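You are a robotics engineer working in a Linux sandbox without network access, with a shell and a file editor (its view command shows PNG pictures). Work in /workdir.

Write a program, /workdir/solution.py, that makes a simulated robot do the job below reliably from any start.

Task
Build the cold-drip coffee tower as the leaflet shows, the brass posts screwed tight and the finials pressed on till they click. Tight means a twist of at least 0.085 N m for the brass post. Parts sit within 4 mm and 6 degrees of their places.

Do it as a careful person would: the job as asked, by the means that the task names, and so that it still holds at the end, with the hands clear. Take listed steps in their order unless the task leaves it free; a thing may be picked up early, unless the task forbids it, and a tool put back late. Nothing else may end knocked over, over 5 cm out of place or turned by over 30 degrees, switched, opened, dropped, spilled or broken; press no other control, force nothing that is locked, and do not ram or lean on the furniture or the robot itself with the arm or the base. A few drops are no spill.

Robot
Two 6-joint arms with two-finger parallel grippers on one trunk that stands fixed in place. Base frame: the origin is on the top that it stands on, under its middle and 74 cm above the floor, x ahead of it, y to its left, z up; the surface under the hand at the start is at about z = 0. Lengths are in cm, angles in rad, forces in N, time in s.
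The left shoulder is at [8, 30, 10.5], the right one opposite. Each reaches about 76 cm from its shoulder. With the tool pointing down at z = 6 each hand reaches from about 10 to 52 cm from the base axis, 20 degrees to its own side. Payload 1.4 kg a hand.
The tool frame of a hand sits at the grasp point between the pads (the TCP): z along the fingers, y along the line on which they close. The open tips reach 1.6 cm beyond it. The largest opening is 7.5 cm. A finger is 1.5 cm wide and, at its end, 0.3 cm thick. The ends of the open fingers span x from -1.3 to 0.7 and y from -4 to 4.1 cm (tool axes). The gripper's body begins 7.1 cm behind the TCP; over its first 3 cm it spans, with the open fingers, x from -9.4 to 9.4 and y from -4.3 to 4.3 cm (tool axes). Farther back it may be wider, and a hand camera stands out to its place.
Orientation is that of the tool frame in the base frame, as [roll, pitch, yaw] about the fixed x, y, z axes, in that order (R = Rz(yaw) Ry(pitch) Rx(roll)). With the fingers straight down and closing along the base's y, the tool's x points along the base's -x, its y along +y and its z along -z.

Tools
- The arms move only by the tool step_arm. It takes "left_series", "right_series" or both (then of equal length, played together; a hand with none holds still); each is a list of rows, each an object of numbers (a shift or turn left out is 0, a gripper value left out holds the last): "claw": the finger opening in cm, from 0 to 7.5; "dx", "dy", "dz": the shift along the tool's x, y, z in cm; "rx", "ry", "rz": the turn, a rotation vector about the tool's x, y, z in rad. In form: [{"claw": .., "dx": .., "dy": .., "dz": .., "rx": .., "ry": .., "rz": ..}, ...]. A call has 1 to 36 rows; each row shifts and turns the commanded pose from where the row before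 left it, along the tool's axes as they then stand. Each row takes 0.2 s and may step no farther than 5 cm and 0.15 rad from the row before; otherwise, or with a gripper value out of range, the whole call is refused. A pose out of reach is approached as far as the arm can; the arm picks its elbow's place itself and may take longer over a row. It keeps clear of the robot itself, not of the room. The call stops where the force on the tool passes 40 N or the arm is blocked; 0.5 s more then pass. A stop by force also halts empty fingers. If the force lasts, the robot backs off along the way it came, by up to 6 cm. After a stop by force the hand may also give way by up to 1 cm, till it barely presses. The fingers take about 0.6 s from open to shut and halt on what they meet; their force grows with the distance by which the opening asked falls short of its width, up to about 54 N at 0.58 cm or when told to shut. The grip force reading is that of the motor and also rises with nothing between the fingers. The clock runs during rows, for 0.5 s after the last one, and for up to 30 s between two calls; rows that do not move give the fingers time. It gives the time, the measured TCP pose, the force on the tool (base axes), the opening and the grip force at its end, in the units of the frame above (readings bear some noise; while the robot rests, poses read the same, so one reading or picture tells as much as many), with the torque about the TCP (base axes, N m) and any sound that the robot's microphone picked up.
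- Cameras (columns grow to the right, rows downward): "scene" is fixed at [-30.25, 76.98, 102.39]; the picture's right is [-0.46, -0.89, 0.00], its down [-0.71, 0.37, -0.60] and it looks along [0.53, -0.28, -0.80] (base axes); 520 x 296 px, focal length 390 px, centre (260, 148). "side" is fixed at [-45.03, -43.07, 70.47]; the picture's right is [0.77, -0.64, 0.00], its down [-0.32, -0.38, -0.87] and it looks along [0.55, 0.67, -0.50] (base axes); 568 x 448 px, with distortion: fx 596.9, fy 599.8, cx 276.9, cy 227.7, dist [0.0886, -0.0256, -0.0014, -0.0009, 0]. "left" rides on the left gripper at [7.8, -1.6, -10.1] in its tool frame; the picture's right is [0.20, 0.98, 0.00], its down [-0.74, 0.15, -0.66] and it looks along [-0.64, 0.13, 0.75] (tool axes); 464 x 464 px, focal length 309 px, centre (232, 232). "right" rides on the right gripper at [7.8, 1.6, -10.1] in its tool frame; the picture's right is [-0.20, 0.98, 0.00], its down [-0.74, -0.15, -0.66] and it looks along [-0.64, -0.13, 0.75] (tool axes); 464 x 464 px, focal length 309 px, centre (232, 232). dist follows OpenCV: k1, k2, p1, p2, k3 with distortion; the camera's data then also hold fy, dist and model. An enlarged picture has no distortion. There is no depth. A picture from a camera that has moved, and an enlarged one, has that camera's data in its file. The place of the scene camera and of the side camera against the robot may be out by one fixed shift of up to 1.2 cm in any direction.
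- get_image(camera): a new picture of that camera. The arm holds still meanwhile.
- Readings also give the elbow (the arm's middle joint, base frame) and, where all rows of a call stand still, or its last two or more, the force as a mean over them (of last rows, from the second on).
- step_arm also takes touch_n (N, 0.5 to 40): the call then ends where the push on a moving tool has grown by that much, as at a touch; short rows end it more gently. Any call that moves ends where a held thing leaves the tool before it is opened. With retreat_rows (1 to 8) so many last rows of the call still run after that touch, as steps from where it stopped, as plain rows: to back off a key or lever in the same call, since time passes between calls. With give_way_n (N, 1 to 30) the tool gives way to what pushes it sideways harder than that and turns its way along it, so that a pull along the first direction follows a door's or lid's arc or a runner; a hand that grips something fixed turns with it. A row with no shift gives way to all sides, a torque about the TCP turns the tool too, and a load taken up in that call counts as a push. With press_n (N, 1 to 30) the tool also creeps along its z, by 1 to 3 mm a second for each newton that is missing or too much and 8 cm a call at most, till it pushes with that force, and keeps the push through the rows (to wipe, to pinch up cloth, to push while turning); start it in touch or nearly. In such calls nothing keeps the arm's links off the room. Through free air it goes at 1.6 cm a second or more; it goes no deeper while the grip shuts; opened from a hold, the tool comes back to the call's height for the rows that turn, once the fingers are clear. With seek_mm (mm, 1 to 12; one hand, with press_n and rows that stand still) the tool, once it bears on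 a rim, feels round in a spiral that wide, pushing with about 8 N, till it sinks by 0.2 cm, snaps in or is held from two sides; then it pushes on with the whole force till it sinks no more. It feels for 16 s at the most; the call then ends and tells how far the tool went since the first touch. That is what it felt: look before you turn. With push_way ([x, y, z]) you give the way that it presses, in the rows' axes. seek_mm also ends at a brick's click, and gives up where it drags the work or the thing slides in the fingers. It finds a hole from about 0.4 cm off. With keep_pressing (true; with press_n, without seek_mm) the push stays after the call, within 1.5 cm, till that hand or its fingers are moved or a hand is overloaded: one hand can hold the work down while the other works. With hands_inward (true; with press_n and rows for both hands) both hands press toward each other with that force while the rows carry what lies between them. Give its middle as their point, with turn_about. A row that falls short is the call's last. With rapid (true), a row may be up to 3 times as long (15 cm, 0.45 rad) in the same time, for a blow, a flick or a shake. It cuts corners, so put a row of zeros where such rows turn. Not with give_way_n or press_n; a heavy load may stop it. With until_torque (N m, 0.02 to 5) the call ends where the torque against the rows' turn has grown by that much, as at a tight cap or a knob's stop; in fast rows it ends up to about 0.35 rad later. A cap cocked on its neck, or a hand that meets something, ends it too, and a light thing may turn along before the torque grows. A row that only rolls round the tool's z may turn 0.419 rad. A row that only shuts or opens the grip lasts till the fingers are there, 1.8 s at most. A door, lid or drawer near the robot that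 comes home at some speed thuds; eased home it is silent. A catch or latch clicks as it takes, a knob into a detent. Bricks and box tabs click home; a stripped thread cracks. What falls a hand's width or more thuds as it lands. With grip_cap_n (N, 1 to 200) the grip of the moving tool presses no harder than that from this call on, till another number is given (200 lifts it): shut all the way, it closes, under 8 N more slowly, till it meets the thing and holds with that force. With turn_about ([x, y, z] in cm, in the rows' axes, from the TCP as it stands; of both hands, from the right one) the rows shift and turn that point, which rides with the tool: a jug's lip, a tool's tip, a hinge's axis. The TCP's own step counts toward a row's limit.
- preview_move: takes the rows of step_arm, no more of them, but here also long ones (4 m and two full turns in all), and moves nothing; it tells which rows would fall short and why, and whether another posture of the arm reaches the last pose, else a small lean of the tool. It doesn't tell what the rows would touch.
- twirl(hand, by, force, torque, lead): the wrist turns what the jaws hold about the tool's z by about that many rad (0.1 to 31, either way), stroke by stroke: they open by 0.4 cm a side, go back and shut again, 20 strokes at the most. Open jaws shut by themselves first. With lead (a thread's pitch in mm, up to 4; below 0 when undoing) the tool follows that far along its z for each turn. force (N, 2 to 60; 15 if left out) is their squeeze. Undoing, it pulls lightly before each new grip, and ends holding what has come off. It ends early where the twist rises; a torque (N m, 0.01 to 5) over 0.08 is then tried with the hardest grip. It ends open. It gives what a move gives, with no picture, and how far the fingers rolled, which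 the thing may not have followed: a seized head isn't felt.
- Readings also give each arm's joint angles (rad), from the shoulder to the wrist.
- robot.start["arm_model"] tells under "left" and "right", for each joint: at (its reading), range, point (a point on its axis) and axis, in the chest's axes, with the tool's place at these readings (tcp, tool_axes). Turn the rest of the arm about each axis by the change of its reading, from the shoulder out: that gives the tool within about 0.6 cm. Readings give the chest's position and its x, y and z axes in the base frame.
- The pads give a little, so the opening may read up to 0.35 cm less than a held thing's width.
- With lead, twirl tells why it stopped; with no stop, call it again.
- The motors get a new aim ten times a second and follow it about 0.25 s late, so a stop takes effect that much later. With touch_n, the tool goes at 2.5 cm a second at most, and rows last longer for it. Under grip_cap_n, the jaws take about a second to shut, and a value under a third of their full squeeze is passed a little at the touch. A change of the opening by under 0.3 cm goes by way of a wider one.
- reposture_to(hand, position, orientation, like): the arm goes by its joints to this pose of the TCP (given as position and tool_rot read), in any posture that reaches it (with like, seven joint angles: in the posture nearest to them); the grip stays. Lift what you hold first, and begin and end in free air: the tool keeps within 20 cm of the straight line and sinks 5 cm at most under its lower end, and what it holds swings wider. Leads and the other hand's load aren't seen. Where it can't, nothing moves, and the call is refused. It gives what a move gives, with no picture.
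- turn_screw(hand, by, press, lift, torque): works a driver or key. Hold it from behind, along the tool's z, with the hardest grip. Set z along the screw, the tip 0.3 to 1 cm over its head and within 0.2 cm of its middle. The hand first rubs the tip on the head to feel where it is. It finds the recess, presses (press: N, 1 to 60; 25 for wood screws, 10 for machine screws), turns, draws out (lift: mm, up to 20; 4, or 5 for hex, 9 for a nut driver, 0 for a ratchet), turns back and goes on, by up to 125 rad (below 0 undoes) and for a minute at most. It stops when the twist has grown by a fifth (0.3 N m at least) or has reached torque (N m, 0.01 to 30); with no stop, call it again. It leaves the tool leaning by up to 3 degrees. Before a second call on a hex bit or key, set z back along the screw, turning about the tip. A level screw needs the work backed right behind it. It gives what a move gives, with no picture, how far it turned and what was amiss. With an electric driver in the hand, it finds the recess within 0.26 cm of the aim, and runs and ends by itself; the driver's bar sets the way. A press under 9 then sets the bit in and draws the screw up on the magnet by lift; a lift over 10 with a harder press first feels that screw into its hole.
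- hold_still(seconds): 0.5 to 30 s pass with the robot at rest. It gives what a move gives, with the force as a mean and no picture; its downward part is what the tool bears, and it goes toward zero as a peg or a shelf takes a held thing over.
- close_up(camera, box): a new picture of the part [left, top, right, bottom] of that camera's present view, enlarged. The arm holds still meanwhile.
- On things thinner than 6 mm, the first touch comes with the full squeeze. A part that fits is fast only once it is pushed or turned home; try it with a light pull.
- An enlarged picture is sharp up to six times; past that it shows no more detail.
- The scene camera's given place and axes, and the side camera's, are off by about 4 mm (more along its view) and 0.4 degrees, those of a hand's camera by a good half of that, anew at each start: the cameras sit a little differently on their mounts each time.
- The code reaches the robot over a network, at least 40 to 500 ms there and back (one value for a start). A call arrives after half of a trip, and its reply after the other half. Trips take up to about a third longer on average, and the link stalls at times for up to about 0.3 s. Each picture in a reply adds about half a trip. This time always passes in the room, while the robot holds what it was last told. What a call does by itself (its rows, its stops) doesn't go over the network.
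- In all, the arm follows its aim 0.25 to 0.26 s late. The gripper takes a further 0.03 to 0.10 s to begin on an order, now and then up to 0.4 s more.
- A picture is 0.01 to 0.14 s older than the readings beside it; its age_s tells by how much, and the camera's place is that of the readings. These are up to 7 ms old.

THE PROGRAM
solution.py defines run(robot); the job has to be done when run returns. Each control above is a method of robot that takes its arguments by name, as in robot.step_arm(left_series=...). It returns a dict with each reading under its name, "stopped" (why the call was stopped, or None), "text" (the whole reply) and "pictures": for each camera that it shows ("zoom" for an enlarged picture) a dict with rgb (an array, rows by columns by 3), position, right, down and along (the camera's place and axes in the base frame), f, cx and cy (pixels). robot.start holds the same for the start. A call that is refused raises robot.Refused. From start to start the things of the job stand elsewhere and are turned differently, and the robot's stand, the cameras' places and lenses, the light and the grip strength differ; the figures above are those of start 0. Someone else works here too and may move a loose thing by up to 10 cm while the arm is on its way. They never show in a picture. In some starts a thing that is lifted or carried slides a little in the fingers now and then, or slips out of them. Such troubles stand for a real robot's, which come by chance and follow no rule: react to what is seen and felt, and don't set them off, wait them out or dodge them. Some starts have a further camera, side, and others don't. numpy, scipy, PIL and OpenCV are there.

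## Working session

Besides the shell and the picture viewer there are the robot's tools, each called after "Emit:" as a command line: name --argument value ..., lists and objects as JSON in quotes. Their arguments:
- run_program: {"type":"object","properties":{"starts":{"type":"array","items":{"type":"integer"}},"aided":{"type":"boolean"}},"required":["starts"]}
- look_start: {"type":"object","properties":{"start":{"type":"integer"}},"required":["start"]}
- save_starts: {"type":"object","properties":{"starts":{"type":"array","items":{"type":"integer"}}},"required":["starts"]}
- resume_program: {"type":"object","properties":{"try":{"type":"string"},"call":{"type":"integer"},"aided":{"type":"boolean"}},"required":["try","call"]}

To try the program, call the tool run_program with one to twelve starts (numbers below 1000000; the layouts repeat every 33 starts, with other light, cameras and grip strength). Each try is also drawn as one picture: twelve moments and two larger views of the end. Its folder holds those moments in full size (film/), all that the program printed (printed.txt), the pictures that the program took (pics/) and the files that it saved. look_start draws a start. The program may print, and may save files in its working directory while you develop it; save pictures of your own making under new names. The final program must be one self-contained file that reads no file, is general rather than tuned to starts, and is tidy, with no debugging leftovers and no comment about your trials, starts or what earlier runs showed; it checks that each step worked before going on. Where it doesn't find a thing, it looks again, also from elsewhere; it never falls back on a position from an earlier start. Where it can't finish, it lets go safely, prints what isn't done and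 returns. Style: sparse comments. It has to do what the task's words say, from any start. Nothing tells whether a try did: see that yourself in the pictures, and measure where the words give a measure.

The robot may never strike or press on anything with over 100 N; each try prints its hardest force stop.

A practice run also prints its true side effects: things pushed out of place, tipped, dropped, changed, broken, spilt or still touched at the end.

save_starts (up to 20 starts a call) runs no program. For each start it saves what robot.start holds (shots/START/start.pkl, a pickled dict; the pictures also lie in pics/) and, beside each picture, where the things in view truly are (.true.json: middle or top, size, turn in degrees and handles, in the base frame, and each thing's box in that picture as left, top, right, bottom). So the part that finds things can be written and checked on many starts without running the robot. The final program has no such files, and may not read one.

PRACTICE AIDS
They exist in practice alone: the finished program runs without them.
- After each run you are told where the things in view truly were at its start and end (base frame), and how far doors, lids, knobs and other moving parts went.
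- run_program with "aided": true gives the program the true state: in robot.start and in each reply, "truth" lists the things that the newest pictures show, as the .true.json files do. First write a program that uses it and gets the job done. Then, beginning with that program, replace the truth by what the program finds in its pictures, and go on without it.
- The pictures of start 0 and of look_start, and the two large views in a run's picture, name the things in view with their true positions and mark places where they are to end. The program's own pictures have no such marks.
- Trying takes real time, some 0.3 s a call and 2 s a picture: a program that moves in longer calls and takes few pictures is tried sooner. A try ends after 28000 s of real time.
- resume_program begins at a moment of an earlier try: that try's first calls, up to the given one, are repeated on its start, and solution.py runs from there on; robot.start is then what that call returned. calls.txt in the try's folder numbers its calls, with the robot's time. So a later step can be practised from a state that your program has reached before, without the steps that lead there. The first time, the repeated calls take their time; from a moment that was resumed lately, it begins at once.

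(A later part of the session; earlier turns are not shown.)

```bash
cd /workdir; cat dev/base.py; cat dev/tour6.py; cat dev/lib1.py; cat dev/mock0.py
```

```text
import numpy as np, pickle, time, cv2
from scipy.spatial.transform import Rotation
np.set_printoptions(precision=3,suppress=True,linewidth=170)
def rot(v): return cv2.Rodrigues(np.asarray(v,float).reshape(3))[0]
def logr(R): return Rotation.from_matrix(R).as_rotvec()
def rx(a): c,s=np.cos(a),np.sin(a); return np.array([[1,0,0],[0,c,-s],[0,s,c]])
def ry(a): c,s=np.cos(a),np.sin(a); return np.array([[c,0,s],[0,1,0],[-s,0,c]])
def rz(a): c,s=np.cos(a),np.sin(a); return np.array([[c,-s,0],[s,c,0],[0,0,1]])
def T(R=np.eye(3),p=(0,0,0)):
    M=np.eye(4);M[:3,:3]=R;M[:3,3]=p;return M
def inv(M): return T(M[:3,:3].T,-M[:3,:3].T@M[:3,3])
R0=np.array([[0,0,1.],[0,1,0],[-1,0,0]])
SG={'left':1,'right':-1}
L1=26.4;L2=np.hypot(24.5,6);B2=np.arctan2(6,24.5)
def canon(side,q):
    s=SG[side];return np.array([-s*q[0],q[1],q[3]-np.pi/2,q[4],s*(q[5]-np.pi/2),-s*q[6]])
LIM={'left':np.array([[-3.019,2.583],[-1.535,2.059],[-1.535,1.483],[-1.535,1.535],[-1.535,1.535],[-2.059,2.059]])}
LIM['right']=LIM['left'].copy();LIM['right'][0]=[-2.583,3.019]
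def fk(side,a,full=False):
    R=rz(a[0]);p=np.array([6,30*SG[side],10.5])+R@[2,0,0];P=[p]
    R=R@ry(a[1]);p=p+R@[0,0,L1];P.append(p)
    R=R@ry(a[2]);p=p+R@[24.5,0,6];P.append(p)
    R=R@ry(a[3]);p=p+R@[7.4,0,0];P.append(p)
    R=R@rz(a[4])@rx(a[5])@R0;p=p+R@[4.4,0,16.63]
    return (T(R,p),np.array(P)) if full else T(R,p)
def ik(side,M):
    R=M[:3,:3];w=M[:3,3]-R@[4.4,0,16.63]-[6,30*SG[side],10.5]
    a0=np.arctan2(w[1],w[0]);N=rz(-a0)@R@R0.T
    a4=np.arcsin(np.clip(N[1,0],-1,1));ph=np.arctan2(-N[2,0],N[0,0]);a5=np.arctan2(-N[1,2],N[1,1])
    u=np.hypot(w[0],w[1])-2-7.4*np.cos(ph);v=w[2]+7.4*np.sin(ph);d=np.hypot(u,v)
    c=(L1**2+d*d-L2**2)/(2*L1*d)
    if abs(c)>1:return None
    a1=np.arctan2(u,v)-np.arccos(c)
    e=np.arctan2(-(v-L1*np.cos(a1)),u-L1*np.sin(a1))+B2
    return np.array([a0,a1,e-a1,ph-e,a4,a5])
def margin(side,a): return -9 if a is None else min((a-LIM[side][:,0]).min(),(LIM[side][:,1]-a).min())
def tool(p,head,pitch,roll=0):
    return T(rz(head)@ry(np.pi/2-pitch)@rx(roll)@R0,p)
def radial(side,p): return np.arctan2(p[1]-30*SG[side],p[0]-6)
def readpose(r,side): return T(Rotation.from_euler('xyz',r[side+'_tool_rot']).as_matrix(),r[side+'_position'])
def campose(p): return T(np.array([p['right'],p['down'],p['along']]).T,p['position'])
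class Bot:
    def __init__(s,robot):
        s.robot=robot;s.r=robot.start;s.n=0;s.log=[];s.cmd={k:readpose(s.r,k) for k in SG};s.truth=robot.start.get('truth')
    def call(s,name,tag=None,**kw):
        r=getattr(s.robot,name)(**kw);s.n+=1
        if 'left_position' in r:s.r=r
        s.truth=r.get('truth')
        e={k:v for k,v in r.items() if k!='pictures'};e['pics']={k:{a:b for a,b in v.items() if a!='rgb'} for k,v in r.get('pictures',{}).items()}
        s.log.append(dict(n=s.n,name=name,tag=tag,kw=kw,r=e,last={k:v for k,v in s.r.items() if k not in('pictures','truth','text')},cmd=dict(s.cmd)))
        return r
    def save(s): pickle.dump(s.log,open('log.pkl','wb'))
    def pose(s,side): return readpose(s.r,side)
    def q(s,side): return canon(side,s.r[side+'_joint angles'])
    def rows(s,side,poses,claw=None):
        out=[];A=s.cmd[side]
        for B in poses:
            D=inv(A)@B;w=logr(D[:3,:3]);A=B
            row=dict(zip(('dx','dy','dz','rx','ry','rz'),map(float,[*D[:3,3],*w])))
            if claw is not None:row['claw']=claw
            out.append(row)
        s.cmd[side]=A
        return out
    def play(s,side,poses,claw=None,**kw):
        for i in range(0,len(poses),36):
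            r=s.call('step_arm',**{side+'_series':s.rows(side,poses[i:i+36],claw)},**kw)
            if r['stopped'] or 'out of reach' in r['text']:
                print('STOP',r['stopped'],[l for l in r['text'].split('\n') if 'reach' in l]);s.cmd[side]=s.pose(side);break
        return r
    def path(s,f,step=3.5,turn=0.13):
        u=np.linspace(0,1,41);Ps=[f(x) for x in u]
        c=np.r_[0,np.cumsum([max(np.linalg.norm(B[:3,3]-A[:3,3])/step,np.linalg.norm(logr(A[:3,:3].T@B[:3,:3]))/turn,1e-9) for A,B in zip(Ps,Ps[1:])])]
        n=int(np.ceil(c[-1]));w=np.r_[0.5,np.ones(max(n-1,0)),0.5,0.2] if c[-1]>0.6 else np.ones(1)
        return [f(x) for x in np.interp(np.cumsum(w)/w.sum()*c[-1],c,u)]
    def movej(s,side,M,claw=None,**kw):
        a=ik(side,s.cmd[side]);b=ik(side,M)
        assert margin(side,b)>0,(b,M)
        return s.play(side,s.path(lambda u:fk(side,a+(b-a)*u)),claw,**kw)
    def movel(s,side,M,claw=None,step=3.0,**kw):
        A=s.cmd[side];w=logr(A[:3,:3].T@M[:3,:3])
        return s.play(side,s.path(lambda u:T(A[:3,:3]@rot(w*u),A[:3,3]+(M[:3,3]-A[:3,3])*u),step),claw,**kw)
    def err(s,side):
        A=s.cmd[side];B=s.pose(side)
        return np.r_[B[:3,3]-A[:3,3],np.degrees(logr(B[:3,:3]@A[:3,:3].T))]
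    def pic(s,cam,box=None,tag=None):
        if box is None:return s.call('get_image',tag,camera=cam)['pictures'][cam]
        return s.call('close_up',tag,camera=cam,box=[int(b) for b in box])['pictures']['zoom']
def proj(p,X):
    c=(np.asarray(X,float)-p['position'])@np.array([p['right'],p['down'],p['along']]).T
    return c[...,:2]/c[...,2:]*p['f']+[p['cx'],p['cy']]
from scipy.spatial import ConvexHull
def both(b,goal):
    P={}
    for s,M in goal.items():
        a=ik(s,b.cmd[s]);c=ik(s,M);assert margin(s,c)>0,(s,c)
        P[s]=b.path(lambda u:fk(s,a+(c-a)*u))
    n=max(map(len,P.values()))
    r=b.call('step_arm',**{s+'_series':b.rows(s,p+[p[-1]]*(n-len(p))) for s,p in P.items()})
    if r['stopped'] or 'out of reach' in r['text']: print('STOP',r['stopped'])
def pol(s,a,r,z,pitch,off=0): return tool([6+r*np.cos(np.radians(a)),30*SG[s]+r*np.sin(np.radians(a)),z],np.radians(a+off),np.radians(pitch))
def tiles(b,cam,tag):
    pic=b.pic(cam,tag=cam);H,W=pic['rgb'].shape[:2]
    g=np.array([[x,y,3] for x in range(2,68,5) for y in range(-58,84,5)]);u=proj(pic,g);ok=((u>0)&(u<[W,H])).all(1);u=u[ok]
    d=np.linalg.norm(np.array([35,10,0])-pic['position']);z=np.clip(d/pic['f']/0.13,1.6,3.5);w,h=W/z,H/z
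    lo=np.maximum(u.min(0)-5,0);hi=np.minimum(u.max(0)+5,[W,H]);lo[1]=min(lo[1],H-h)
    for y in np.linspace(lo[1],max(hi[1]-h,lo[1]),int(np.ceil(max(hi[1]-lo[1]-h,0)/(h*.95)))+1):
        v=u[(u[:,1]>y)&(u[:,1]<y+h)];l=max(v[:,0].min()-5,0);r=min(v[:,0].max()+5,W);l=min(l,W-w)
        for x in np.linspace(l,max(r-w,l),int(np.ceil(max(r-l-w,0)/(w*.95)))+1): b.pic(cam,[x,y,x+w,y+h],tag=tag)
def run(robot):
    b=Bot(robot);up={}
    for s in SG:
        a=ik(s,b.cmd[s]);a[1]-=0.22;up[s]=fk(s,a)
    both(b,up)
    both(b,{'left':pol('left',-15,25,22,20),'right':pol('right',-35,25,22,20)})
    tiles(b,'scene','tile')
    P=np.array([t['centre'] for t in b.truth])
    if 'side' in robot.start['pictures']: tiles(b,'side','stile');P=np.vstack([P]+[t['centre'] for t in b.truth])
    for l,r in [((-15,25,22,20),(-35,25,22,20)),((-15,24,19,5),(5,24,19,5)),((-55,24,20,10),(0,25,22,20)),((-25,31,19,20,65),(45,24,19,5)),((-10,25,22,20),(70,24,22,20))]:
        both(b,{'left':pol('left',*l),'right':pol('right',*r)})
        b.pic('left',tag='hand');P=np.vstack([P]+[t['centre'] for t in b.truth]);b.pic('right',tag='hand');P=np.vstack([P]+[t['centre'] for t in b.truth])
    both(b,{'right':pol('right',-35,25,22,20)})
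    P=np.unique(P,axis=0);E=ConvexHull(np.vstack([P[:,:2],[[-4,32],[-4,-32]]])).equations;P=P[P[:,1]>np.percentile(P[:,1],45)]
    s='left';rng=np.random.default_rng(1)
    def safe(a):
        M,J=fk(s,a,True);X=np.array([[0,0,1.6],[9,0,-11],[-9.4,4.8,-6.4],[-9.4,-4.8,-6.4]])@M[:3,:3].T+M[:3,3];A=np.vstack([X,J[1:]])
        return margin(s,a)>0.06 and X[:,2].min()>17.5 and A[:,0].max()<48 and (A[:,:2]@E[:,:2].T+E[:,2]).max()<3 and A[:,1].min()>-10 and X[:,0].min()>10
    n=0;cur=ik(s,b.cmd[s])
    for tries in range(100000):
        p=rng.uniform([12,-5,18],[50,70,36]);M=tool(p,radial(s,p)+rng.uniform(-1.7,1.7),rng.uniform(-0.3,0.7));a=ik(s,M)
        if a is None or not safe(a):continue
        C=M[:3,:3]@[7.8,-1.6,-10.1]+p;d=(P-C)@M[:3,:3];d/=np.linalg.norm(d,axis=1)[:,None]
        if (d@[-0.4,0.12,0.91]>0.9).sum()<4:continue
        if not all(safe(cur+(a-cur)*u) for u in np.linspace(0.3,1,10)):continue
        b.movej(s,M);b.pic(s,tag='cal');cur=a;n+=1
        if n%6==0:
            for k in range(3):
                b.movel(s,T(M[:3,:3],p+rng.uniform(-0.8,0.8,3)),step=0.5);b.pic(s,tag='small')
        if n>=18:break
    b.save()
FR=np.array([2,4,4,9,6,9])*1e-3
def short(r): return ' | '.join(l for l in r['text'].split('\n') if not l.startswith(('right_','chest','left_joint','left_elbow','left joints','left_tool_rot'))).replace('left_','')
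def zoom(b,cam,X,rad,tag=None):
    p=b.robot.start['pictures'].get(cam) if cam in('side','scene') else None
    if p is None: p=b.pics.get(cam) if cam in('side','scene') and cam in b.pics else b.pics.__setitem__(cam,b.pic(cam)) or b.pics[cam]
    u=proj(p,X);h=rad*p['f']/np.linalg.norm(np.array(p['position'])-X);H,W=p['rgb'].shape[:2];w=h*W/H
    u=np.clip(u,[w,h],[W-w,H-h]);return b.pic(cam,[u[0]-w,u[1]-h,u[0]+w,u[1]+h],tag)
def near(b,X,name):
    c=[t for t in b.truth if t['name']==name];t=min(c,key=lambda t:np.linalg.norm(np.array(t['centre'][:2])-X[:2]));return t
def tt(t): return '%s yaw %s tilt %s z %s'%(t['centre'],t['yaw'],t['tilt'],t['foot_top_z'])
def qread(b,s): return (ik(s,b.pose(s))+b.q(s))/2
def fine(b,s,M,step=0.4,free=True,**kw):
    d=b.dirs.setdefault(s,np.zeros(6));q=qread(b,s);c=ik(s,b.cmd[s]);g=ik(s,M)
    if free: b.bias[s]=c-q-FR*d
    d2=np.clip(d+np.sign(g-q)*np.maximum(abs(g-q)-0.0008,0)/0.0015,-1,1);b.dirs[s]=d2
    r=b.movel(s,fk(s,g+b.bias[s]+FR*d2),step=step,**kw)
    print('  fine',np.round((b.pose(s)[:3,3]-M[:3,3])*10,1),np.round((qread(b,s)-g)*1000),np.round(d2,1))
    return r
def start(robot,run=None,n=None):
    b=Bot(robot);b.dirs={};b.bias={};b.pics={}
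    if run:
        L=pickle.load(open(f'/workdir/runs/{run}/log.pkl','rb'));e=[e for e in L if e['n']==n][0];b.cmd=e['cmd'];b.n=n
    return b
import sys,runpy,pickle,json,numpy as np,os
os.chdir('/tmp');g=runpy.run_path('/workdir/solution.py');globals().update({k:g[k] for k in('T','rot','ik','margin','readpose','Rotation','SG')})
class R:
    def __init__(s,S):
        s.start=pickle.load(open(f'/workdir/shots/{S}/start.pkl','rb'));s.M={k:readpose(s.start,k) for k in SG};s.n=0
        s.truth=json.load(open(f'/workdir/shots/{S}/pics/000_scene.true.json'))['things'];s.start['truth']=s.truth
    def step_arm(s,**kw):
        for k in SG:
            for r in kw.get(k+'_series',[]):
                s.M[k]=s.M[k]@T(rot([r.get(a,0.) for a in('rx','ry','rz')]),[r.get(a,0) for a in('dx','dy','dz')]);assert margin(k,ik(k,s.M[k]))>-0.01
        return dict(s.start,stopped=None,text='')
    def get_image(s,camera): s.n+=1;return dict(pictures={camera:s.start['pictures'][camera]},truth=s.truth)
    def close_up(s,camera,box): s.n+=1;return dict(pictures={'zoom':s.start['pictures'][camera]},truth=s.truth)
for S in map(int,sys.argv[1:]):
    r=R(S);g['run'](r);print(S,r.n)
```

Emit:
run_program --starts '[1,3,4,6,7,13,19,21,23,27,30,17]' --aided true

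```text
start 1: the program ran to its end; ended at 92 s after 84 calls; force stops 0; side effects: none; picture: runs/015_start1/film.png
truly, at the start (base frame, cm): tall glass beaker middle [50.5, 21.7, 3.7], turned -16.0 degrees; beaker collar middle [22.2, -13.9, 0.9], turned -6.0 degrees; narrow coffee glass middle [56.7, 0.0, 3.3], turned 110.0 degrees; stemmed steel filter middle [21.0, 4.4, 1.9], turned -23.0 degrees; steel drip spreader middle [47.9, -22.6, 0.9], turned 9.0 degrees; wide water glass middle [10.4, 1.0, 3.6], turned -130.0 degrees; wooden water lid middle [42.9, 1.1, 0.9], turned 125.0 degrees; brass drip valve middle [29.4, 50.7, 5.8], turned -91.0 degrees; round deck middle [44.1, 37.7, 1.9], turned -94.0 degrees; round deck middle [45.1, 54.7, 1.9], turned -94.0 degrees; black post middle [26.2, 33.3, 6.3], turned -91.0 degrees; black post middle [26.3, 38.8, 6.3], turned -91.0 degrees; black post middle [26.5, 44.3, 6.3], turned -91.0 degrees; brass post middle [31.8, 33.2, 6.7], turned -91.0 degrees; brass post middle [31.9, 38.7, 6.7], turned -91.0 degrees; brass finial middle [15.0, 19.3, 1.1], turned 8.0 degrees
truly, at the end (base frame, cm): tall glass beaker middle [50.5, 21.7, 3.7], turned -16.0 degrees; beaker collar middle [22.2, -13.9, 0.9], turned -6.0 degrees; narrow coffee glass middle [56.7, 0.0, 3.3], turned 110.0 degrees; stemmed steel filter middle [21.0, 4.4, 1.9], turned -23.0 degrees; steel drip spreader middle [47.9, -22.6, 0.9], turned 9.0 degrees; wide water glass middle [10.4, 1.0, 3.6], turned -130.0 degrees; wooden water lid middle [42.9, 1.1, 0.9], turned 125.0 degrees; brass drip valve middle [29.4, 50.7, 5.8], turned -91.0 degrees; round deck middle [44.1, 37.7, 1.9], turned -94.0 degrees; round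 deck middle [45.1, 54.7, 1.9], turned -94.0 degrees; black post middle [26.2, 33.3, 6.3], turned -91.0 degrees; black post middle [26.3, 38.8, 6.3], turned -91.0 degrees; black post middle [26.5, 44.3, 6.3], turned -91.0 degrees; brass post middle [31.8, 33.2, 6.7], turned -91.0 degrees; brass post middle [31.9, 38.7, 6.7], turned -91.0 degrees; brass finial middle [15.0, 19.3, 1.1], turned 8.0 degrees

start 3: the program ran to its end; ended at 72 s after 86 calls; force stops 0; side effects: none; picture: runs/015_start3/film.png
truly, at the start (base frame, cm): tall glass beaker middle [53.6, -12.3, 3.7], turned -70.0 degrees; beaker collar middle [19.0, -22.8, 0.9], turned 169.0 degrees; narrow coffee glass middle [9.6, -48.2, 3.3], turned 134.0 degrees; stemmed steel filter middle [54.4, -37.8, 1.9], turned 161.0 degrees; steel drip spreader middle [28.4, -35.0, 0.9], turned 175.0 degrees; wide water glass middle [52.1, -23.0, 3.6], turned 141.0 degrees; wooden water lid middle [22.9, -47.7, 0.9], turned 89.0 degrees; brass drip valve middle [26.9, 20.3, 5.8], turned -97.0 degrees; round deck middle [43.4, 7.2, 1.9], turned -92.0 degrees; round deck middle [44.0, 24.2, 1.9], turned -92.0 degrees; black post middle [22.1, 3.3, 6.3], turned -97.0 degrees; black post middle [22.7, 8.7, 6.3], turned -97.0 degrees; black post middle [23.3, 14.2, 6.3], turned -97.0 degrees; brass post middle [27.6, 2.6, 6.7], turned -97.0 degrees; brass finial middle [18.9, -15.1, 1.1], turned 30.0 degrees; brass post middle [28.3, 8.1, 6.7], turned -97.0 degrees
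truly, at the end (base frame, cm): tall glass beaker middle [53.6, -12.3, 3.7], turned -70.0 degrees; beaker collar middle [19.0, -22.8, 0.9], turned 169.0 degrees; narrow coffee glass middle [9.6, -48.2, 3.3], turned 134.0 degrees; stemmed steel filter middle [54.4, -37.8, 1.9], turned 161.0 degrees; steel drip spreader middle [28.4, -35.0, 0.9], turned 175.0 degrees; wide water glass middle [52.1, -23.0, 3.6], turned 141.0 degrees; wooden water lid middle [22.9, -47.7, 0.9], turned 89.0 degrees; brass drip valve middle [26.9, 20.3, 5.8], turned -97.0 degrees; round deck middle [43.4, 7.2, 1.9], turned -92.0 degrees; round deck middle [44.0, 24.2, 1.9], turned -92.0 degrees; black post middle [22.1, 3.3, 6.3], turned -97.0 degrees; black post middle [22.7, 8.7, 6.3], turned -97.0 degrees; black post middle [23.3, 14.2, 6.3], turned -97.0 degrees; brass post middle [27.6, 2.6, 6.7], turned -97.0 degrees; brass finial middle [18.9, -15.1, 1.1], turned 30.0 degrees; brass post middle [28.3, 8.1, 6.7], turned -97.0 degrees

start 4: the program ran to its end; ended at 91 s after 86 calls; force stops 0; side effects: none; picture: runs/015_start4/film.png
truly, at the start (base frame, cm): tall glass beaker middle [7.8, -11.4, 3.7], turned 8.0 degrees; beaker collar middle [13.1, 1.7, 0.9], turned 120.0 degrees; narrow coffee glass middle [51.4, -9.1, 3.3], turned 139.0 degrees; stemmed steel filter middle [37.1, -15.7, 1.9], turned 81.0 degrees; steel drip spreader middle [19.1, -41.8, 0.9], turned 136.0 degrees; wide water glass middle [47.7, -31.7, 3.6], turned -148.0 degrees; wooden water lid middle [45.0, -22.1, 0.9], turned 173.0 degrees; brass drip valve middle [21.8, 27.7, 5.8], turned -97.0 degrees; round deck middle [38.7, 17.6, 1.9], turned -107.0 degrees;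 round deck middle [43.6, 33.9, 1.9], turned -107.0 degrees; black post middle [17.0, 10.6, 6.3], turned -97.0 degrees; black post middle [17.7, 16.0, 6.3], turned -97.0 degrees; black post middle [18.3, 21.5, 6.3], turned -97.0 degrees; brass post middle [22.6, 9.9, 6.7], turned -97.0 degrees; brass post middle [23.2, 15.4, 6.7], turned -97.0 degrees; brass finial middle [22.0, 4.0, 1.1], turned -73.0 degrees
truly, at the end (base frame, cm): tall glass beaker middle [7.8, -11.4, 3.7], turned 8.0 degrees; beaker collar middle [13.1, 1.7, 0.9], turned 120.0 degrees; narrow coffee glass middle [51.4, -9.1, 3.3], turned 139.0 degrees; stemmed steel filter middle [37.1, -15.7, 1.9], turned 81.0 degrees; steel drip spreader middle [19.1, -41.8, 0.9], turned 136.0 degrees; wide water glass middle [47.7, -31.7, 3.6], turned -148.0 degrees; wooden water lid middle [45.0, -22.1, 0.9], turned 173.0 degrees; brass drip valve middle [21.8, 27.7, 5.8], turned -97.0 degrees; round deck middle [38.7, 17.6, 1.9], turned -107.0 degrees; round deck middle [43.6, 33.9, 1.9], turned -107.0 degrees; black post middle [17.0, 10.6, 6.3], turned -97.0 degrees; black post middle [17.7, 16.0, 6.3], turned -97.0 degrees; black post middle [18.3, 21.5, 6.3], turned -97.0 degrees; brass post middle [22.6, 9.9, 6.7], turned -97.0 degrees; brass post middle [23.2, 15.4, 6.7], turned -97.0 degrees; brass finial middle [22.0, 4.0, 1.1], turned -73.0 degrees

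start 6: the program ran to its end; ended at 103 s after 83 calls; force stops 0; side effects: none; picture: runs/015_start6/film.png
truly, at the start (base frame, cm): tall glass beaker middle [33.3, 17.9, 3.7], turned -138.0 degrees; beaker collar middle [14.3, 50.8, 0.9], turned 3.0 degrees; narrow coffee glass middle [54.5, 38.1, 3.3], turned 77.0 degrees; stemmed steel filter middle [15.5, 37.8, 1.9], turned -165.0 degrees; steel drip spreader middle [50.3, 27.4, 0.9], turned 29.0 degrees; wide water glass middle [18.9, 6.7, 3.6], turned -24.0 degrees; wooden water lid middle [30.5, 6.5, 0.9], turned 154.0 degrees; brass drip valve middle [26.2, 71.5, 5.8], turned -89.0 degrees; round deck middle [42.3, 54.5, 1.9], turned -89.0 degrees; round deck middle [41.9, 71.5, 1.9], turned -89.0 degrees; black post middle [23.7, 54.0, 6.3], turned -89.0 degrees; black post middle [23.6, 59.5, 6.3], turned -89.0 degrees; black post middle [23.5, 65.0, 6.3], turned -89.0 degrees; brass post middle [29.3, 54.1, 6.7], turned -89.0 degrees; brass finial middle [13.0, 43.7, 1.1], turned -156.0 degrees; brass post middle [29.2, 59.6, 6.7], turned -89.0 degrees
truly, at the end (base frame, cm): tall glass beaker middle [33.3, 17.9, 3.7], turned -138.0 degrees; beaker collar middle [14.3, 50.8, 0.9], turned 3.0 degrees; narrow coffee glass middle [54.5, 38.1, 3.3], turned 77.0 degrees; stemmed steel filter middle [15.5, 37.8, 1.9], turned -165.0 degrees; steel drip spreader middle [50.3, 27.4, 0.9], turned 29.0 degrees; wide water glass middle [18.9, 6.7, 3.6], turned -24.0 degrees; wooden water lid middle [30.5, 6.5, 0.9], turned 154.0 degrees; brass drip valve middle [26.2, 71.5, 5.8], turned -89.0 degrees; round deck middle [42.3, 54.5, 1.9], turned -89.0 degrees; round deck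 middle [41.9, 71.5, 1.9], turned -89.0 degrees; black post middle [23.7, 54.0, 6.3], turned -89.0 degrees; black post middle [23.6, 59.5, 6.3], turned -89.0 degrees; black post middle [23.5, 65.0, 6.3], turned -89.0 degrees; brass post middle [29.3, 54.1, 6.7], turned -89.0 degrees; brass finial middle [13.0, 43.7, 1.1], turned -156.0 degrees; brass post middle [29.2, 59.6, 6.7], turned -89.0 degrees

start 7: the program ran to its end; ended at 102 s after 84 calls; force stops 0; side effects: none; picture: runs/015_start7/film.png
truly, at the start (base frame, cm): tall glass beaker middle [39.4, 14.0, 3.7], turned 77.0 degrees; beaker collar middle [46.9, 22.5, 0.9], turned -89.0 degrees; narrow coffee glass middle [28.4, 12.2, 3.3], turned 41.0 degrees; stemmed steel filter middle [18.2, 13.2, 1.9], turned 82.0 degrees; steel drip spreader middle [56.7, 18.9, 0.9], turned -63.0 degrees; wide water glass middle [20.0, 27.2, 3.6], turned 38.0 degrees; wooden water lid middle [32.7, -3.4, 0.9], turned 166.0 degrees; brass drip valve middle [28.7, 74.4, 5.8], turned -90.0 degrees; round deck middle [44.5, 55.5, 1.9], turned -89.0 degrees; round deck middle [44.2, 72.5, 1.9], turned -89.0 degrees; black post middle [26.0, 56.9, 6.3], turned -90.0 degrees; black post middle [26.0, 62.4, 6.3], turned -90.0 degrees; black post middle [26.0, 67.9, 6.3], turned -90.0 degrees; brass post middle [31.6, 56.9, 6.7], turned -90.0 degrees; brass finial middle [11.0, 40.1, 1.1], turned -26.0 degrees; brass post middle [31.6, 62.4, 6.7], turned -90.0 degrees
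truly, at the end (base frame, cm): tall glass beaker middle [39.4, 14.0, 3.7], turned 77.0 degrees; beaker collar middle [46.9, 22.5, 0.9], turned -89.0 degrees; narrow coffee glass middle [28.4, 12.2, 3.3], turned 41.0 degrees; stemmed steel filter middle [18.2, 13.2, 1.9], turned 82.0 degrees; steel drip spreader middle [56.7, 18.9, 0.9], turned -63.0 degrees; wide water glass middle [20.0, 27.2, 3.6], turned 38.0 degrees; brass drip valve middle [28.7, 74.4, 5.8], turned -90.0 degrees; round deck middle [44.5, 55.5, 1.9], turned -89.0 degrees; round deck middle [44.2, 72.5, 1.9], turned -89.0 degrees; black post middle [26.0, 56.9, 6.3], turned -90.0 degrees; black post middle [26.0, 62.4, 6.3], turned -90.0 degrees; black post middle [26.0, 67.9, 6.3], turned -90.0 degrees; brass post middle [31.6, 56.9, 6.7], turned -90.0 degrees; brass finial middle [11.0, 40.1, 1.1], turned -26.0 degrees; brass post middle [31.6, 62.4, 6.7], turned -90.0 degrees; brass finial middle [15.0, 68.1, 1.1], turned -167.0 degrees

start 13: the program ran to its end; ended at 91 s after 87 calls; force stops 0; side effects: none; picture: runs/015_start13/film.png
truly, at the start (base frame, cm): tall glass beaker middle [30.0, 21.4, 3.7], turned -138.0 degrees; beaker collar middle [49.2, 7.9, 0.9], turned 4.0 degrees; narrow coffee glass middle [64.1, 23.1, 3.3], turned -50.0 degrees; stemmed steel filter middle [17.4, 29.1, 1.9], turned -56.0 degrees; steel drip spreader middle [35.2, -1.5, 0.9], turned 7.0 degrees; wide water glass middle [12.9, 17.9, 3.6], turned -123.0 degrees; wooden water lid middle [21.5, 0.1, 0.9], turned -80.0 degrees; brass drip valve middle [25.6, 72.5, 5.8], turned -88.0 degrees; round deck middle [40.8, 56.8, 1.9], turned -88.0 degrees; round deck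 middle [40.2, 73.8, 1.9], turned -88.0 degrees; black post middle [23.3, 54.9, 6.3], turned -88.0 degrees; black post middle [23.1, 60.4, 6.3], turned -88.0 degrees; black post middle [23.0, 65.9, 6.3], turned -88.0 degrees; brass post middle [28.9, 55.1, 6.7], turned -88.0 degrees; brass finial middle [40.4, 24.9, 1.1], turned -109.0 degrees; brass post middle [28.7, 60.6, 6.7], turned -88.0 degrees
truly, at the end (base frame, cm): tall glass beaker middle [30.0, 21.4, 3.7], turned -138.0 degrees; beaker collar middle [49.2, 7.9, 0.9], turned 4.0 degrees; narrow coffee glass middle [64.1, 23.1, 3.3], turned -50.0 degrees; stemmed steel filter middle [17.4, 29.1, 1.9], turned -56.0 degrees; steel drip spreader middle [35.2, -1.5, 0.9], turned 7.0 degrees; wide water glass middle [12.9, 17.9, 3.6], turned -123.0 degrees; wooden water lid middle [21.5, 0.1, 0.9], turned -80.0 degrees; brass drip valve middle [25.6, 72.5, 5.8], turned -88.0 degrees; round deck middle [40.8, 56.8, 1.9], turned -88.0 degrees; round deck middle [40.2, 73.8, 1.9], turned -88.0 degrees; black post middle [23.3, 54.9, 6.3], turned -88.0 degrees; black post middle [23.1, 60.4, 6.3], turned -88.0 degrees; black post middle [23.0, 65.9, 6.3], turned -88.0 degrees; brass post middle [28.9, 55.1, 6.7], turned -88.0 degrees; brass finial middle [40.4, 24.9, 1.1], turned -109.0 degrees; brass post middle [28.7, 60.6, 6.7], turned -88.0 degrees

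start 19: the program ran to its end; ended at 109 s after 86 calls; force stops 0; side effects: none; picture: runs/015_start19/film.png
truly, at the start (base frame, cm): tall glass beaker middle [54.7, -14.5, 3.7], turned -147.0 degrees; beaker collar middle [27.6, -28.2, 0.9], turned -91.0 degrees; narrow coffee glass middle [28.4, -35.2, 3.3], turned -86.0 degrees; stemmed steel filter middle [61.5, -41.9, 1.9], turned -57.0 degrees; steel drip spreader middle [14.5, -45.0, 0.9], turned -89.0 degrees; wide water glass middle [36.4, -31.9, 3.6], turned 168.0 degrees; wooden water lid middle [28.6, -55.3, 0.9], turned 70.0 degrees; brass drip valve middle [24.3, 20.5, 5.8], turned -92.0 degrees; round deck middle [42.5, 10.5, 1.9], turned -81.0 degrees; round deck middle [39.9, 27.3, 1.9], turned -81.0 degrees; black post middle [20.8, 3.2, 6.3], turned -92.0 degrees; black post middle [21.0, 8.7, 6.3], turned -92.0 degrees; black post middle [21.3, 14.2, 6.3], turned -92.0 degrees; brass post middle [26.4, 2.9, 6.7], turned -92.0 degrees; brass finial middle [22.0, -22.9, 1.1], turned 23.0 degrees; brass post middle [26.6, 8.4, 6.7], turned -92.0 degrees
truly, at the end (base frame, cm): tall glass beaker middle [54.7, -14.5, 3.7], turned -147.0 degrees; beaker collar middle [27.6, -28.2, 0.9], turned -91.0 degrees; narrow coffee glass middle [28.4, -35.2, 3.3], turned -86.0 degrees; stemmed steel filter middle [61.5, -41.9, 1.9], turned -57.0 degrees; steel drip spreader middle [14.5, -45.0, 0.9], turned -89.0 degrees; wide water glass middle [36.4, -31.9, 3.6], turned 168.0 degrees; wooden water lid middle [28.6, -55.3, 0.9], turned 70.0 degrees; brass drip valve middle [24.3, 20.5, 5.8], turned -92.0 degrees; round deck middle [42.5, 10.5, 1.9], turned -81.0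 degrees; round deck middle [39.9, 27.3, 1.9], turned -81.0 degrees; black post middle [20.8, 3.2, 6.3], turned -92.0 degrees; black post middle [21.0, 8.7, 6.3], turned -92.0 degrees; black post middle [21.3, 14.2, 6.3], turned -92.0 degrees; brass post middle [26.4, 2.9, 6.7], turned -92.0 degrees; brass finial middle [22.0, -22.9, 1.1], turned 23.0 degrees; brass post middle [26.6, 8.4, 6.7], turned -92.0 degrees

start 21: the program ran to its end; ended at 108 s after 86 calls; force stops 0; side effects: none; picture: runs/015_start21/film.png
truly, at the start (base frame, cm): tall glass beaker middle [51.1, -17.3, 3.7], turned 5.0 degrees; beaker collar middle [15.1, -12.7, 0.9], turned -109.0 degrees; narrow coffee glass middle [35.9, -50.2, 3.3], turned -73.0 degrees; stemmed steel filter middle [4.7, -44.1, 1.9], turned -97.0 degrees; steel drip spreader middle [29.7, -23.7, 0.9], turned -171.0 degrees; wide water glass middle [32.6, -34.7, 3.6], turned 80.0 degrees; wooden water lid middle [44.7, -33.3, 0.9], turned -54.0 degrees; brass drip valve middle [23.6, 27.4, 5.8], turned -87.0 degrees; round deck middle [38.7, 12.6, 1.9], turned -92.0 degrees; round deck middle [39.4, 29.6, 1.9], turned -92.0 degrees; black post middle [21.8, 9.8, 6.3], turned -87.0 degrees; black post middle [21.4, 15.3, 6.3], turned -87.0 degrees; black post middle [21.1, 20.8, 6.3], turned -87.0 degrees; brass post middle [27.4, 10.1, 6.7], turned -87.0 degrees; brass finial middle [13.4, -20.8, 1.1], turned 42.0 degrees; brass post middle [27.0, 15.6, 6.7], turned -87.0 degrees
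truly, at the end (base frame, cm): tall glass beaker middle [51.1, -17.3, 3.7], turned 5.0 degrees; beaker collar middle [15.1, -12.7, 0.9], turned -109.0 degrees; narrow coffee glass middle [35.9, -50.2, 3.3], turned -73.0 degrees; stemmed steel filter middle [4.7, -44.1, 1.9], turned -97.0 degrees; steel drip spreader middle [29.7, -23.7, 0.9], turned -171.0 degrees; wide water glass middle [32.6, -34.7, 3.6], turned 80.0 degrees; wooden water lid middle [44.7, -33.3, 0.9], turned -54.0 degrees; brass drip valve middle [23.6, 27.4, 5.8], turned -87.0 degrees; round deck middle [38.7, 12.6, 1.9], turned -92.0 degrees; round deck middle [39.4, 29.6, 1.9], turned -92.0 degrees; black post middle [21.8, 9.8, 6.3], turned -87.0 degrees; black post middle [21.4, 15.3, 6.3], turned -87.0 degrees; black post middle [21.1, 20.8, 6.3], turned -87.0 degrees; brass post middle [27.4, 10.1, 6.7], turned -87.0 degrees; brass finial middle [13.4, -20.8, 1.1], turned 42.0 degrees; brass post middle [27.0, 15.6, 6.7], turned -87.0 degrees

start 23: the program ran to its end; ended at 76 s after 85 calls; force stops 0; side effects: none; picture: runs/015_start23/film.png
truly, at the start (base frame, cm): tall glass beaker middle [52.2, 13.6, 3.7], turned -20.0 degrees; beaker collar middle [36.9, -9.0, 0.9], turned -173.0 degrees; narrow coffee glass middle [50.5, 0.3, 3.3], turned -90.0 degrees; stemmed steel filter middle [21.0, 16.6, 1.9], turned 133.0 degrees; steel drip spreader middle [12.4, -9.5, 0.9], turned -10.0 degrees; wide water glass middle [28.3, -0.9, 3.6], turned 88.0 degrees; wooden water lid middle [27.9, -17.7, 0.9], turned -5.0 degrees; brass drip valve middle [26.6, 49.2, 5.8], turned -108.0 degrees; round deck middle [42.8, 35.0, 1.9], turned -87.0 degrees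; round deck middle [42.0, 52.0, 1.9], turned -87.0 degrees; black post middle [18.5, 33.5, 6.3], turned -108.0 degrees; black post middle [20.2, 38.7, 6.3], turned -108.0 degrees; black post middle [21.9, 44.0, 6.3], turned -108.0 degrees; brass post middle [23.8, 31.8, 6.7], turned -108.0 degrees; brass finial middle [21.0, 24.6, 1.1], turned -92.0 degrees; brass post middle [25.5, 37.0, 6.7], turned -108.0 degrees
truly, at the end (base frame, cm): tall glass beaker middle [52.2, 13.6, 3.7], turned -20.0 degrees; beaker collar middle [36.9, -9.0, 0.9], turned -173.0 degrees; narrow coffee glass middle [50.5, 0.3, 3.3], turned -90.0 degrees; stemmed steel filter middle [21.0, 16.6, 1.9], turned 133.0 degrees; steel drip spreader middle [12.4, -9.5, 0.9], turned -10.0 degrees; wide water glass middle [28.3, -0.9, 3.6], turned 88.0 degrees; wooden water lid middle [27.9, -17.7, 0.9], turned -5.0 degrees; brass drip valve middle [26.6, 49.2, 5.8], turned -108.0 degrees; round deck middle [42.8, 35.0, 1.9], turned -87.0 degrees; round deck middle [42.0, 52.0, 1.9], turned -87.0 degrees; black post middle [18.5, 33.5, 6.3], turned -108.0 degrees; black post middle [20.2, 38.7, 6.3], turned -108.0 degrees; black post middle [21.9, 44.0, 6.3], turned -108.0 degrees; brass post middle [23.8, 31.8, 6.7], turned -108.0 degrees; brass finial middle [21.0, 24.6, 1.1], turned -92.0 degrees; brass post middle [25.5, 37.0, 6.7], turned -108.0 degrees

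start 27: the program ran to its end; ended at 87 s after 88 calls; force stops 0; side effects: none; picture: runs/015_start27/film.png
truly, at the start (base frame, cm): tall glass beaker middle [57.8, -13.5, 3.7], turned -18.0 degrees; beaker collar middle [19.3, -29.9, 0.9], turned 106.0 degrees; narrow coffee glass middle [49.4, -45.9, 3.3], turned -126.0 degrees; stemmed steel filter middle [23.6, -20.8, 1.9], turned 66.0 degrees; steel drip spreader middle [41.8, -35.0, 0.9], turned -127.0 degrees; wide water glass middle [32.4, -28.8, 3.6], turned -1.0 degrees; wooden water lid middle [21.7, -53.2, 0.9], turned 146.0 degrees; brass drip valve middle [17.9, 9.9, 5.8], turned -106.0 degrees; round deck middle [38.1, 11.3, 1.9], turned -81.0 degrees; round deck middle [35.4, 28.0, 1.9], turned -81.0 degrees; black post middle [10.2, -6.1, 6.3], turned -106.0 degrees; black post middle [11.8, -0.8, 6.3], turned -106.0 degrees; black post middle [13.3, 4.4, 6.3], turned -106.0 degrees; brass post middle [15.6, -7.7, 6.7], turned -106.0 degrees; brass finial middle [50.1, -26.9, 1.1], turned -5.0 degrees; brass post middle [17.2, -2.4, 6.7], turned -106.0 degrees
truly, at the end (base frame, cm): tall glass beaker middle [57.8, -13.5, 3.7], turned -18.0 degrees; beaker collar middle [19.3, -29.9, 0.9], turned 106.0 degrees; narrow coffee glass middle [49.4, -45.9, 3.3], turned -126.0 degrees; stemmed steel filter middle [23.6, -20.8, 1.9], turned 66.0 degrees; steel drip spreader middle [41.8, -35.0, 0.9], turned -127.0 degrees; wide water glass middle [32.4, -28.8, 3.6], turned -1.0 degrees; wooden water lid middle [21.7, -53.2, 0.9], turned 146.0 degrees; brass drip valve middle [17.9, 9.9, 5.8], turned -106.0 degrees; round deck middle [38.1, 11.3, 1.9], turned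 -81.0 degrees; round deck middle [35.4, 28.0, 1.9], turned -81.0 degrees; black post middle [10.2, -6.1, 6.3], turned -106.0 degrees; black post middle [11.8, -0.8, 6.3], turned -106.0 degrees; black post middle [13.3, 4.4, 6.3], turned -106.0 degrees; brass post middle [15.6, -7.7, 6.7], turned -106.0 degrees; brass finial middle [50.1, -26.9, 1.1], turned -5.0 degrees; brass post middle [17.2, -2.4, 6.7], turned -106.0 degrees

start 30: the program ran to its end; ended at 73 s after 85 calls; force stops 0; side effects: none; picture: runs/015_start30/film.png
truly, at the start (base frame, cm): tall glass beaker middle [48.0, -24.2, 3.7], turned 90.0 degrees; beaker collar middle [58.2, 2.8, 0.9], turned 43.0 degrees; narrow coffee glass middle [62.4, 14.0, 3.3], turned 42.0 degrees; stemmed steel filter middle [13.6, -13.7, 1.9], turned 9.0 degrees; steel drip spreader middle [23.7, 2.8, 0.9], turned 150.0 degrees; wide water glass middle [11.8, 5.4, 3.6], turned -115.0 degrees; wooden water lid middle [25.6, -15.2, 0.9], turned -157.0 degrees; brass drip valve middle [24.6, 50.0, 5.8], turned -89.0 degrees; round deck middle [43.8, 37.2, 1.9], turned -94.0 degrees; round deck middle [44.9, 54.1, 1.9], turned -94.0 degrees; black post middle [22.2, 32.5, 6.3], turned -89.0 degrees; black post middle [22.1, 38.0, 6.3], turned -89.0 degrees; black post middle [21.9, 43.5, 6.3], turned -89.0 degrees; brass post middle [27.8, 32.6, 6.7], turned -89.0 degrees; brass finial middle [22.4, 8.9, 1.1], turned 59.0 degrees; brass post middle [27.7, 38.1, 6.7], turned -89.0 degrees
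truly, at the end (base frame, cm): tall glass beaker middle [48.0, -24.2, 3.7], turned 90.0 degrees; beaker collar middle [58.2, 2.8, 0.9], turned 43.0 degrees; narrow coffee glass middle [62.4, 14.0, 3.3], turned 42.0 degrees; stemmed steel filter middle [13.6, -13.7, 1.9], turned 9.0 degrees; steel drip spreader middle [23.7, 2.8, 0.9], turned 150.0 degrees; wide water glass middle [11.8, 5.4, 3.6], turned -115.0 degrees; wooden water lid middle [25.6, -15.2, 0.9], turned -157.0 degrees; brass drip valve middle [24.6, 50.0, 5.8], turned -89.0 degrees; round deck middle [43.8, 37.2, 1.9], turned -94.0 degrees; round deck middle [44.9, 54.1, 1.9], turned -94.0 degrees; black post middle [22.2, 32.5, 6.3], turned -89.0 degrees; black post middle [22.1, 38.0, 6.3], turned -89.0 degrees; black post middle [21.9, 43.5, 6.3], turned -89.0 degrees; brass post middle [27.8, 32.6, 6.7], turned -89.0 degrees; brass finial middle [22.4, 8.9, 1.1], turned 59.0 degrees; brass post middle [27.7, 38.1, 6.7], turned -89.0 degrees

start 17: the program ran to its end; ended at 88 s after 82 calls; force stops 0; side effects: none; picture: runs/015_start17/film.png
truly, at the start (base frame, cm): tall glass beaker middle [52.0, 16.5, 3.7], turned 117.0 degrees; beaker collar middle [13.1, 16.0, 0.9], turned 65.0 degrees; narrow coffee glass middle [41.1, 9.7, 3.3], turned 24.0 degrees; stemmed steel filter middle [11.4, 5.6, 1.9], turned 98.0 degrees; steel drip spreader middle [40.2, -9.5, 0.9], turned 161.0 degrees; wide water glass middle [16.7, -12.0, 3.6], turned 48.0 degrees; wooden water lid middle [25.9, -0.8, 0.9], turned -29.0 degrees; brass drip valve middle [22.2, 58.5, 5.8], turned -105.0 degrees; round deck middle [42.3, 46.4, 1.9], turned -91.0 degrees; round deck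 middle [42.5, 63.4, 1.9], turned -91.0 degrees; black post middle [16.3, 47.6, 6.3], turned -105.0 degrees; black post middle [17.8, 52.9, 6.3], turned -105.0 degrees; brass post middle [20.3, 40.8, 6.7], turned -105.0 degrees; brass finial middle [48.2, 36.2, 1.1], turned 37.0 degrees; brass finial middle [26.0, 9.5, 1.1], turned -139.0 degrees; brass post middle [23.2, 51.5, 6.7], turned -105.0 degrees
truly, at the end (base frame, cm): tall glass beaker middle [52.0, 16.5, 3.7], turned 117.0 degrees; beaker collar middle [13.1, 16.0, 0.9], turned 65.0 degrees; narrow coffee glass middle [41.1, 9.7, 3.3], turned 24.0 degrees; stemmed steel filter middle [11.4, 5.6, 1.9], turned 98.0 degrees; steel drip spreader middle [40.2, -9.5, 0.9], turned 161.0 degrees; wide water glass middle [16.7, -12.0, 3.6], turned 48.0 degrees; wooden water lid middle [25.9, -0.8, 0.9], turned -29.0 degrees; brass drip valve middle [22.2, 58.5, 5.8], turned -105.0 degrees; round deck middle [42.3, 46.4, 1.9], turned -91.0 degrees; round deck middle [42.5, 63.4, 1.9], turned -91.0 degrees; black post middle [14.9, 42.3, 6.3], turned -105.0 degrees; black post middle [16.3, 47.6, 6.3], turned -105.0 degrees; black post middle [17.8, 52.9, 6.3], turned -105.0 degrees; brass post middle [20.3, 40.8, 6.7], turned -105.0 degrees; brass finial middle [48.2, 36.2, 1.1], turned 37.0 degrees; brass post middle [21.7, 46.1, 6.7], turned -105.0 degrees
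```

```bash
cd /workdir; for d in runs/015_*; do mkdir -p data/$(basename $d); cp -r $d/pics $d/log.pkl data/$(basename $d)/; done; for d in runs/014_start15; do mkdir -p data/$(basename $d); cp -r $d/pics data/$(basename $d)/; done; du -sh data; sed -i 's#/workdir/runs/{run}#/workdir/data/{run}#g' dev/off.py; cat my/t3.py; ls data/015_start1/pics | head -30; df -h /workdir | tail -1
```

```text
175M	data
exec(open('/workdir/dev/off.py').read())
res={}
for S in map(int,sys.argv[1:]):
    pics,truth=loadrun(f'009_start{S}');ims=[];out=[];t0=time.time();res[S]=[];last={}
    for d in pics:
        if d['tag']!='hand': continue
        est=Filter();side=d['cam'];Tl=links(side,d['q'][side])[6]
        tool=Node(est,'tool',Tl,[.5,.5,.5,.04,.04,.04]);cam=Node(est,'cam',inverse(Tl)@campose(d),[1e-4]*6,tool)
        parts=[Node(est,k[0],at([k[1],k[2],t['foot_top_z'][0]],np.radians(t['yaw']+90)),spread(.03,.02,.05,.3)) for k,t in truth.items()]
        p=Picture(cam,d);lines=track(est,[(p,x) for x in parts],parts,blocks_of(d))
        good=[l for l in lines if l.quality>.3];x=est.x[:6];sd=np.sqrt(np.diag(est.P))[:6]
        if len(good)>2 and sd[3:].max()<.5*DEG: out.append(' '.join(map(str,(S,side[0],np.round(d['q'][side][[0,1]],2),'n',len(good),len(lines),'Q %.2f'%np.mean([l.quality for l in good] or [0]),'t',np.round(x[:3]*10,1),'r',np.round(x[3:]/DEG,2),'sd',np.round(sd[:3].max()*10,1),np.round(sd[3:].max()/DEG,2)))))
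        res[S].append((side,d['q'][side],x.copy(),est.P[:6,:6].copy(),len(good),len(lines)))
        ims.append(draw(p,lines,1))
    print('\n'.join(sorted(out,key=lambda s:s.split()[1])));print(time.time()-t0)
    cv2.imwrite(f'/workdir/my/s{S}.png',np.vstack([np.hstack([i[:340] for i in ims[j:j+4]]) for j in(0,4,8)]))
pickle.dump(res,open('/workdir/my/res.pkl','wb'))
000_left.json
000_left.png
000_right.json
000_right.png
000_scene.json
000_scene.png
000_side.json
000_side.png
003_scene.json
003_scene.png
004_zoom.json
004_zoom.png
005_zoom.json
005_zoom.png
006_zoom.json
006_zoom.png
007_zoom.json
007_zoom.png
008_zoom.json
008_zoom.png
009_zoom.json
009_zoom.png
010_side.json
010_side.png
011_zoom.json
011_zoom.png
012_zoom.json
012_zoom.png
013_zoom.json
013_zoom.png
/dev/vda        252G  2.2G   80G   3% /
```

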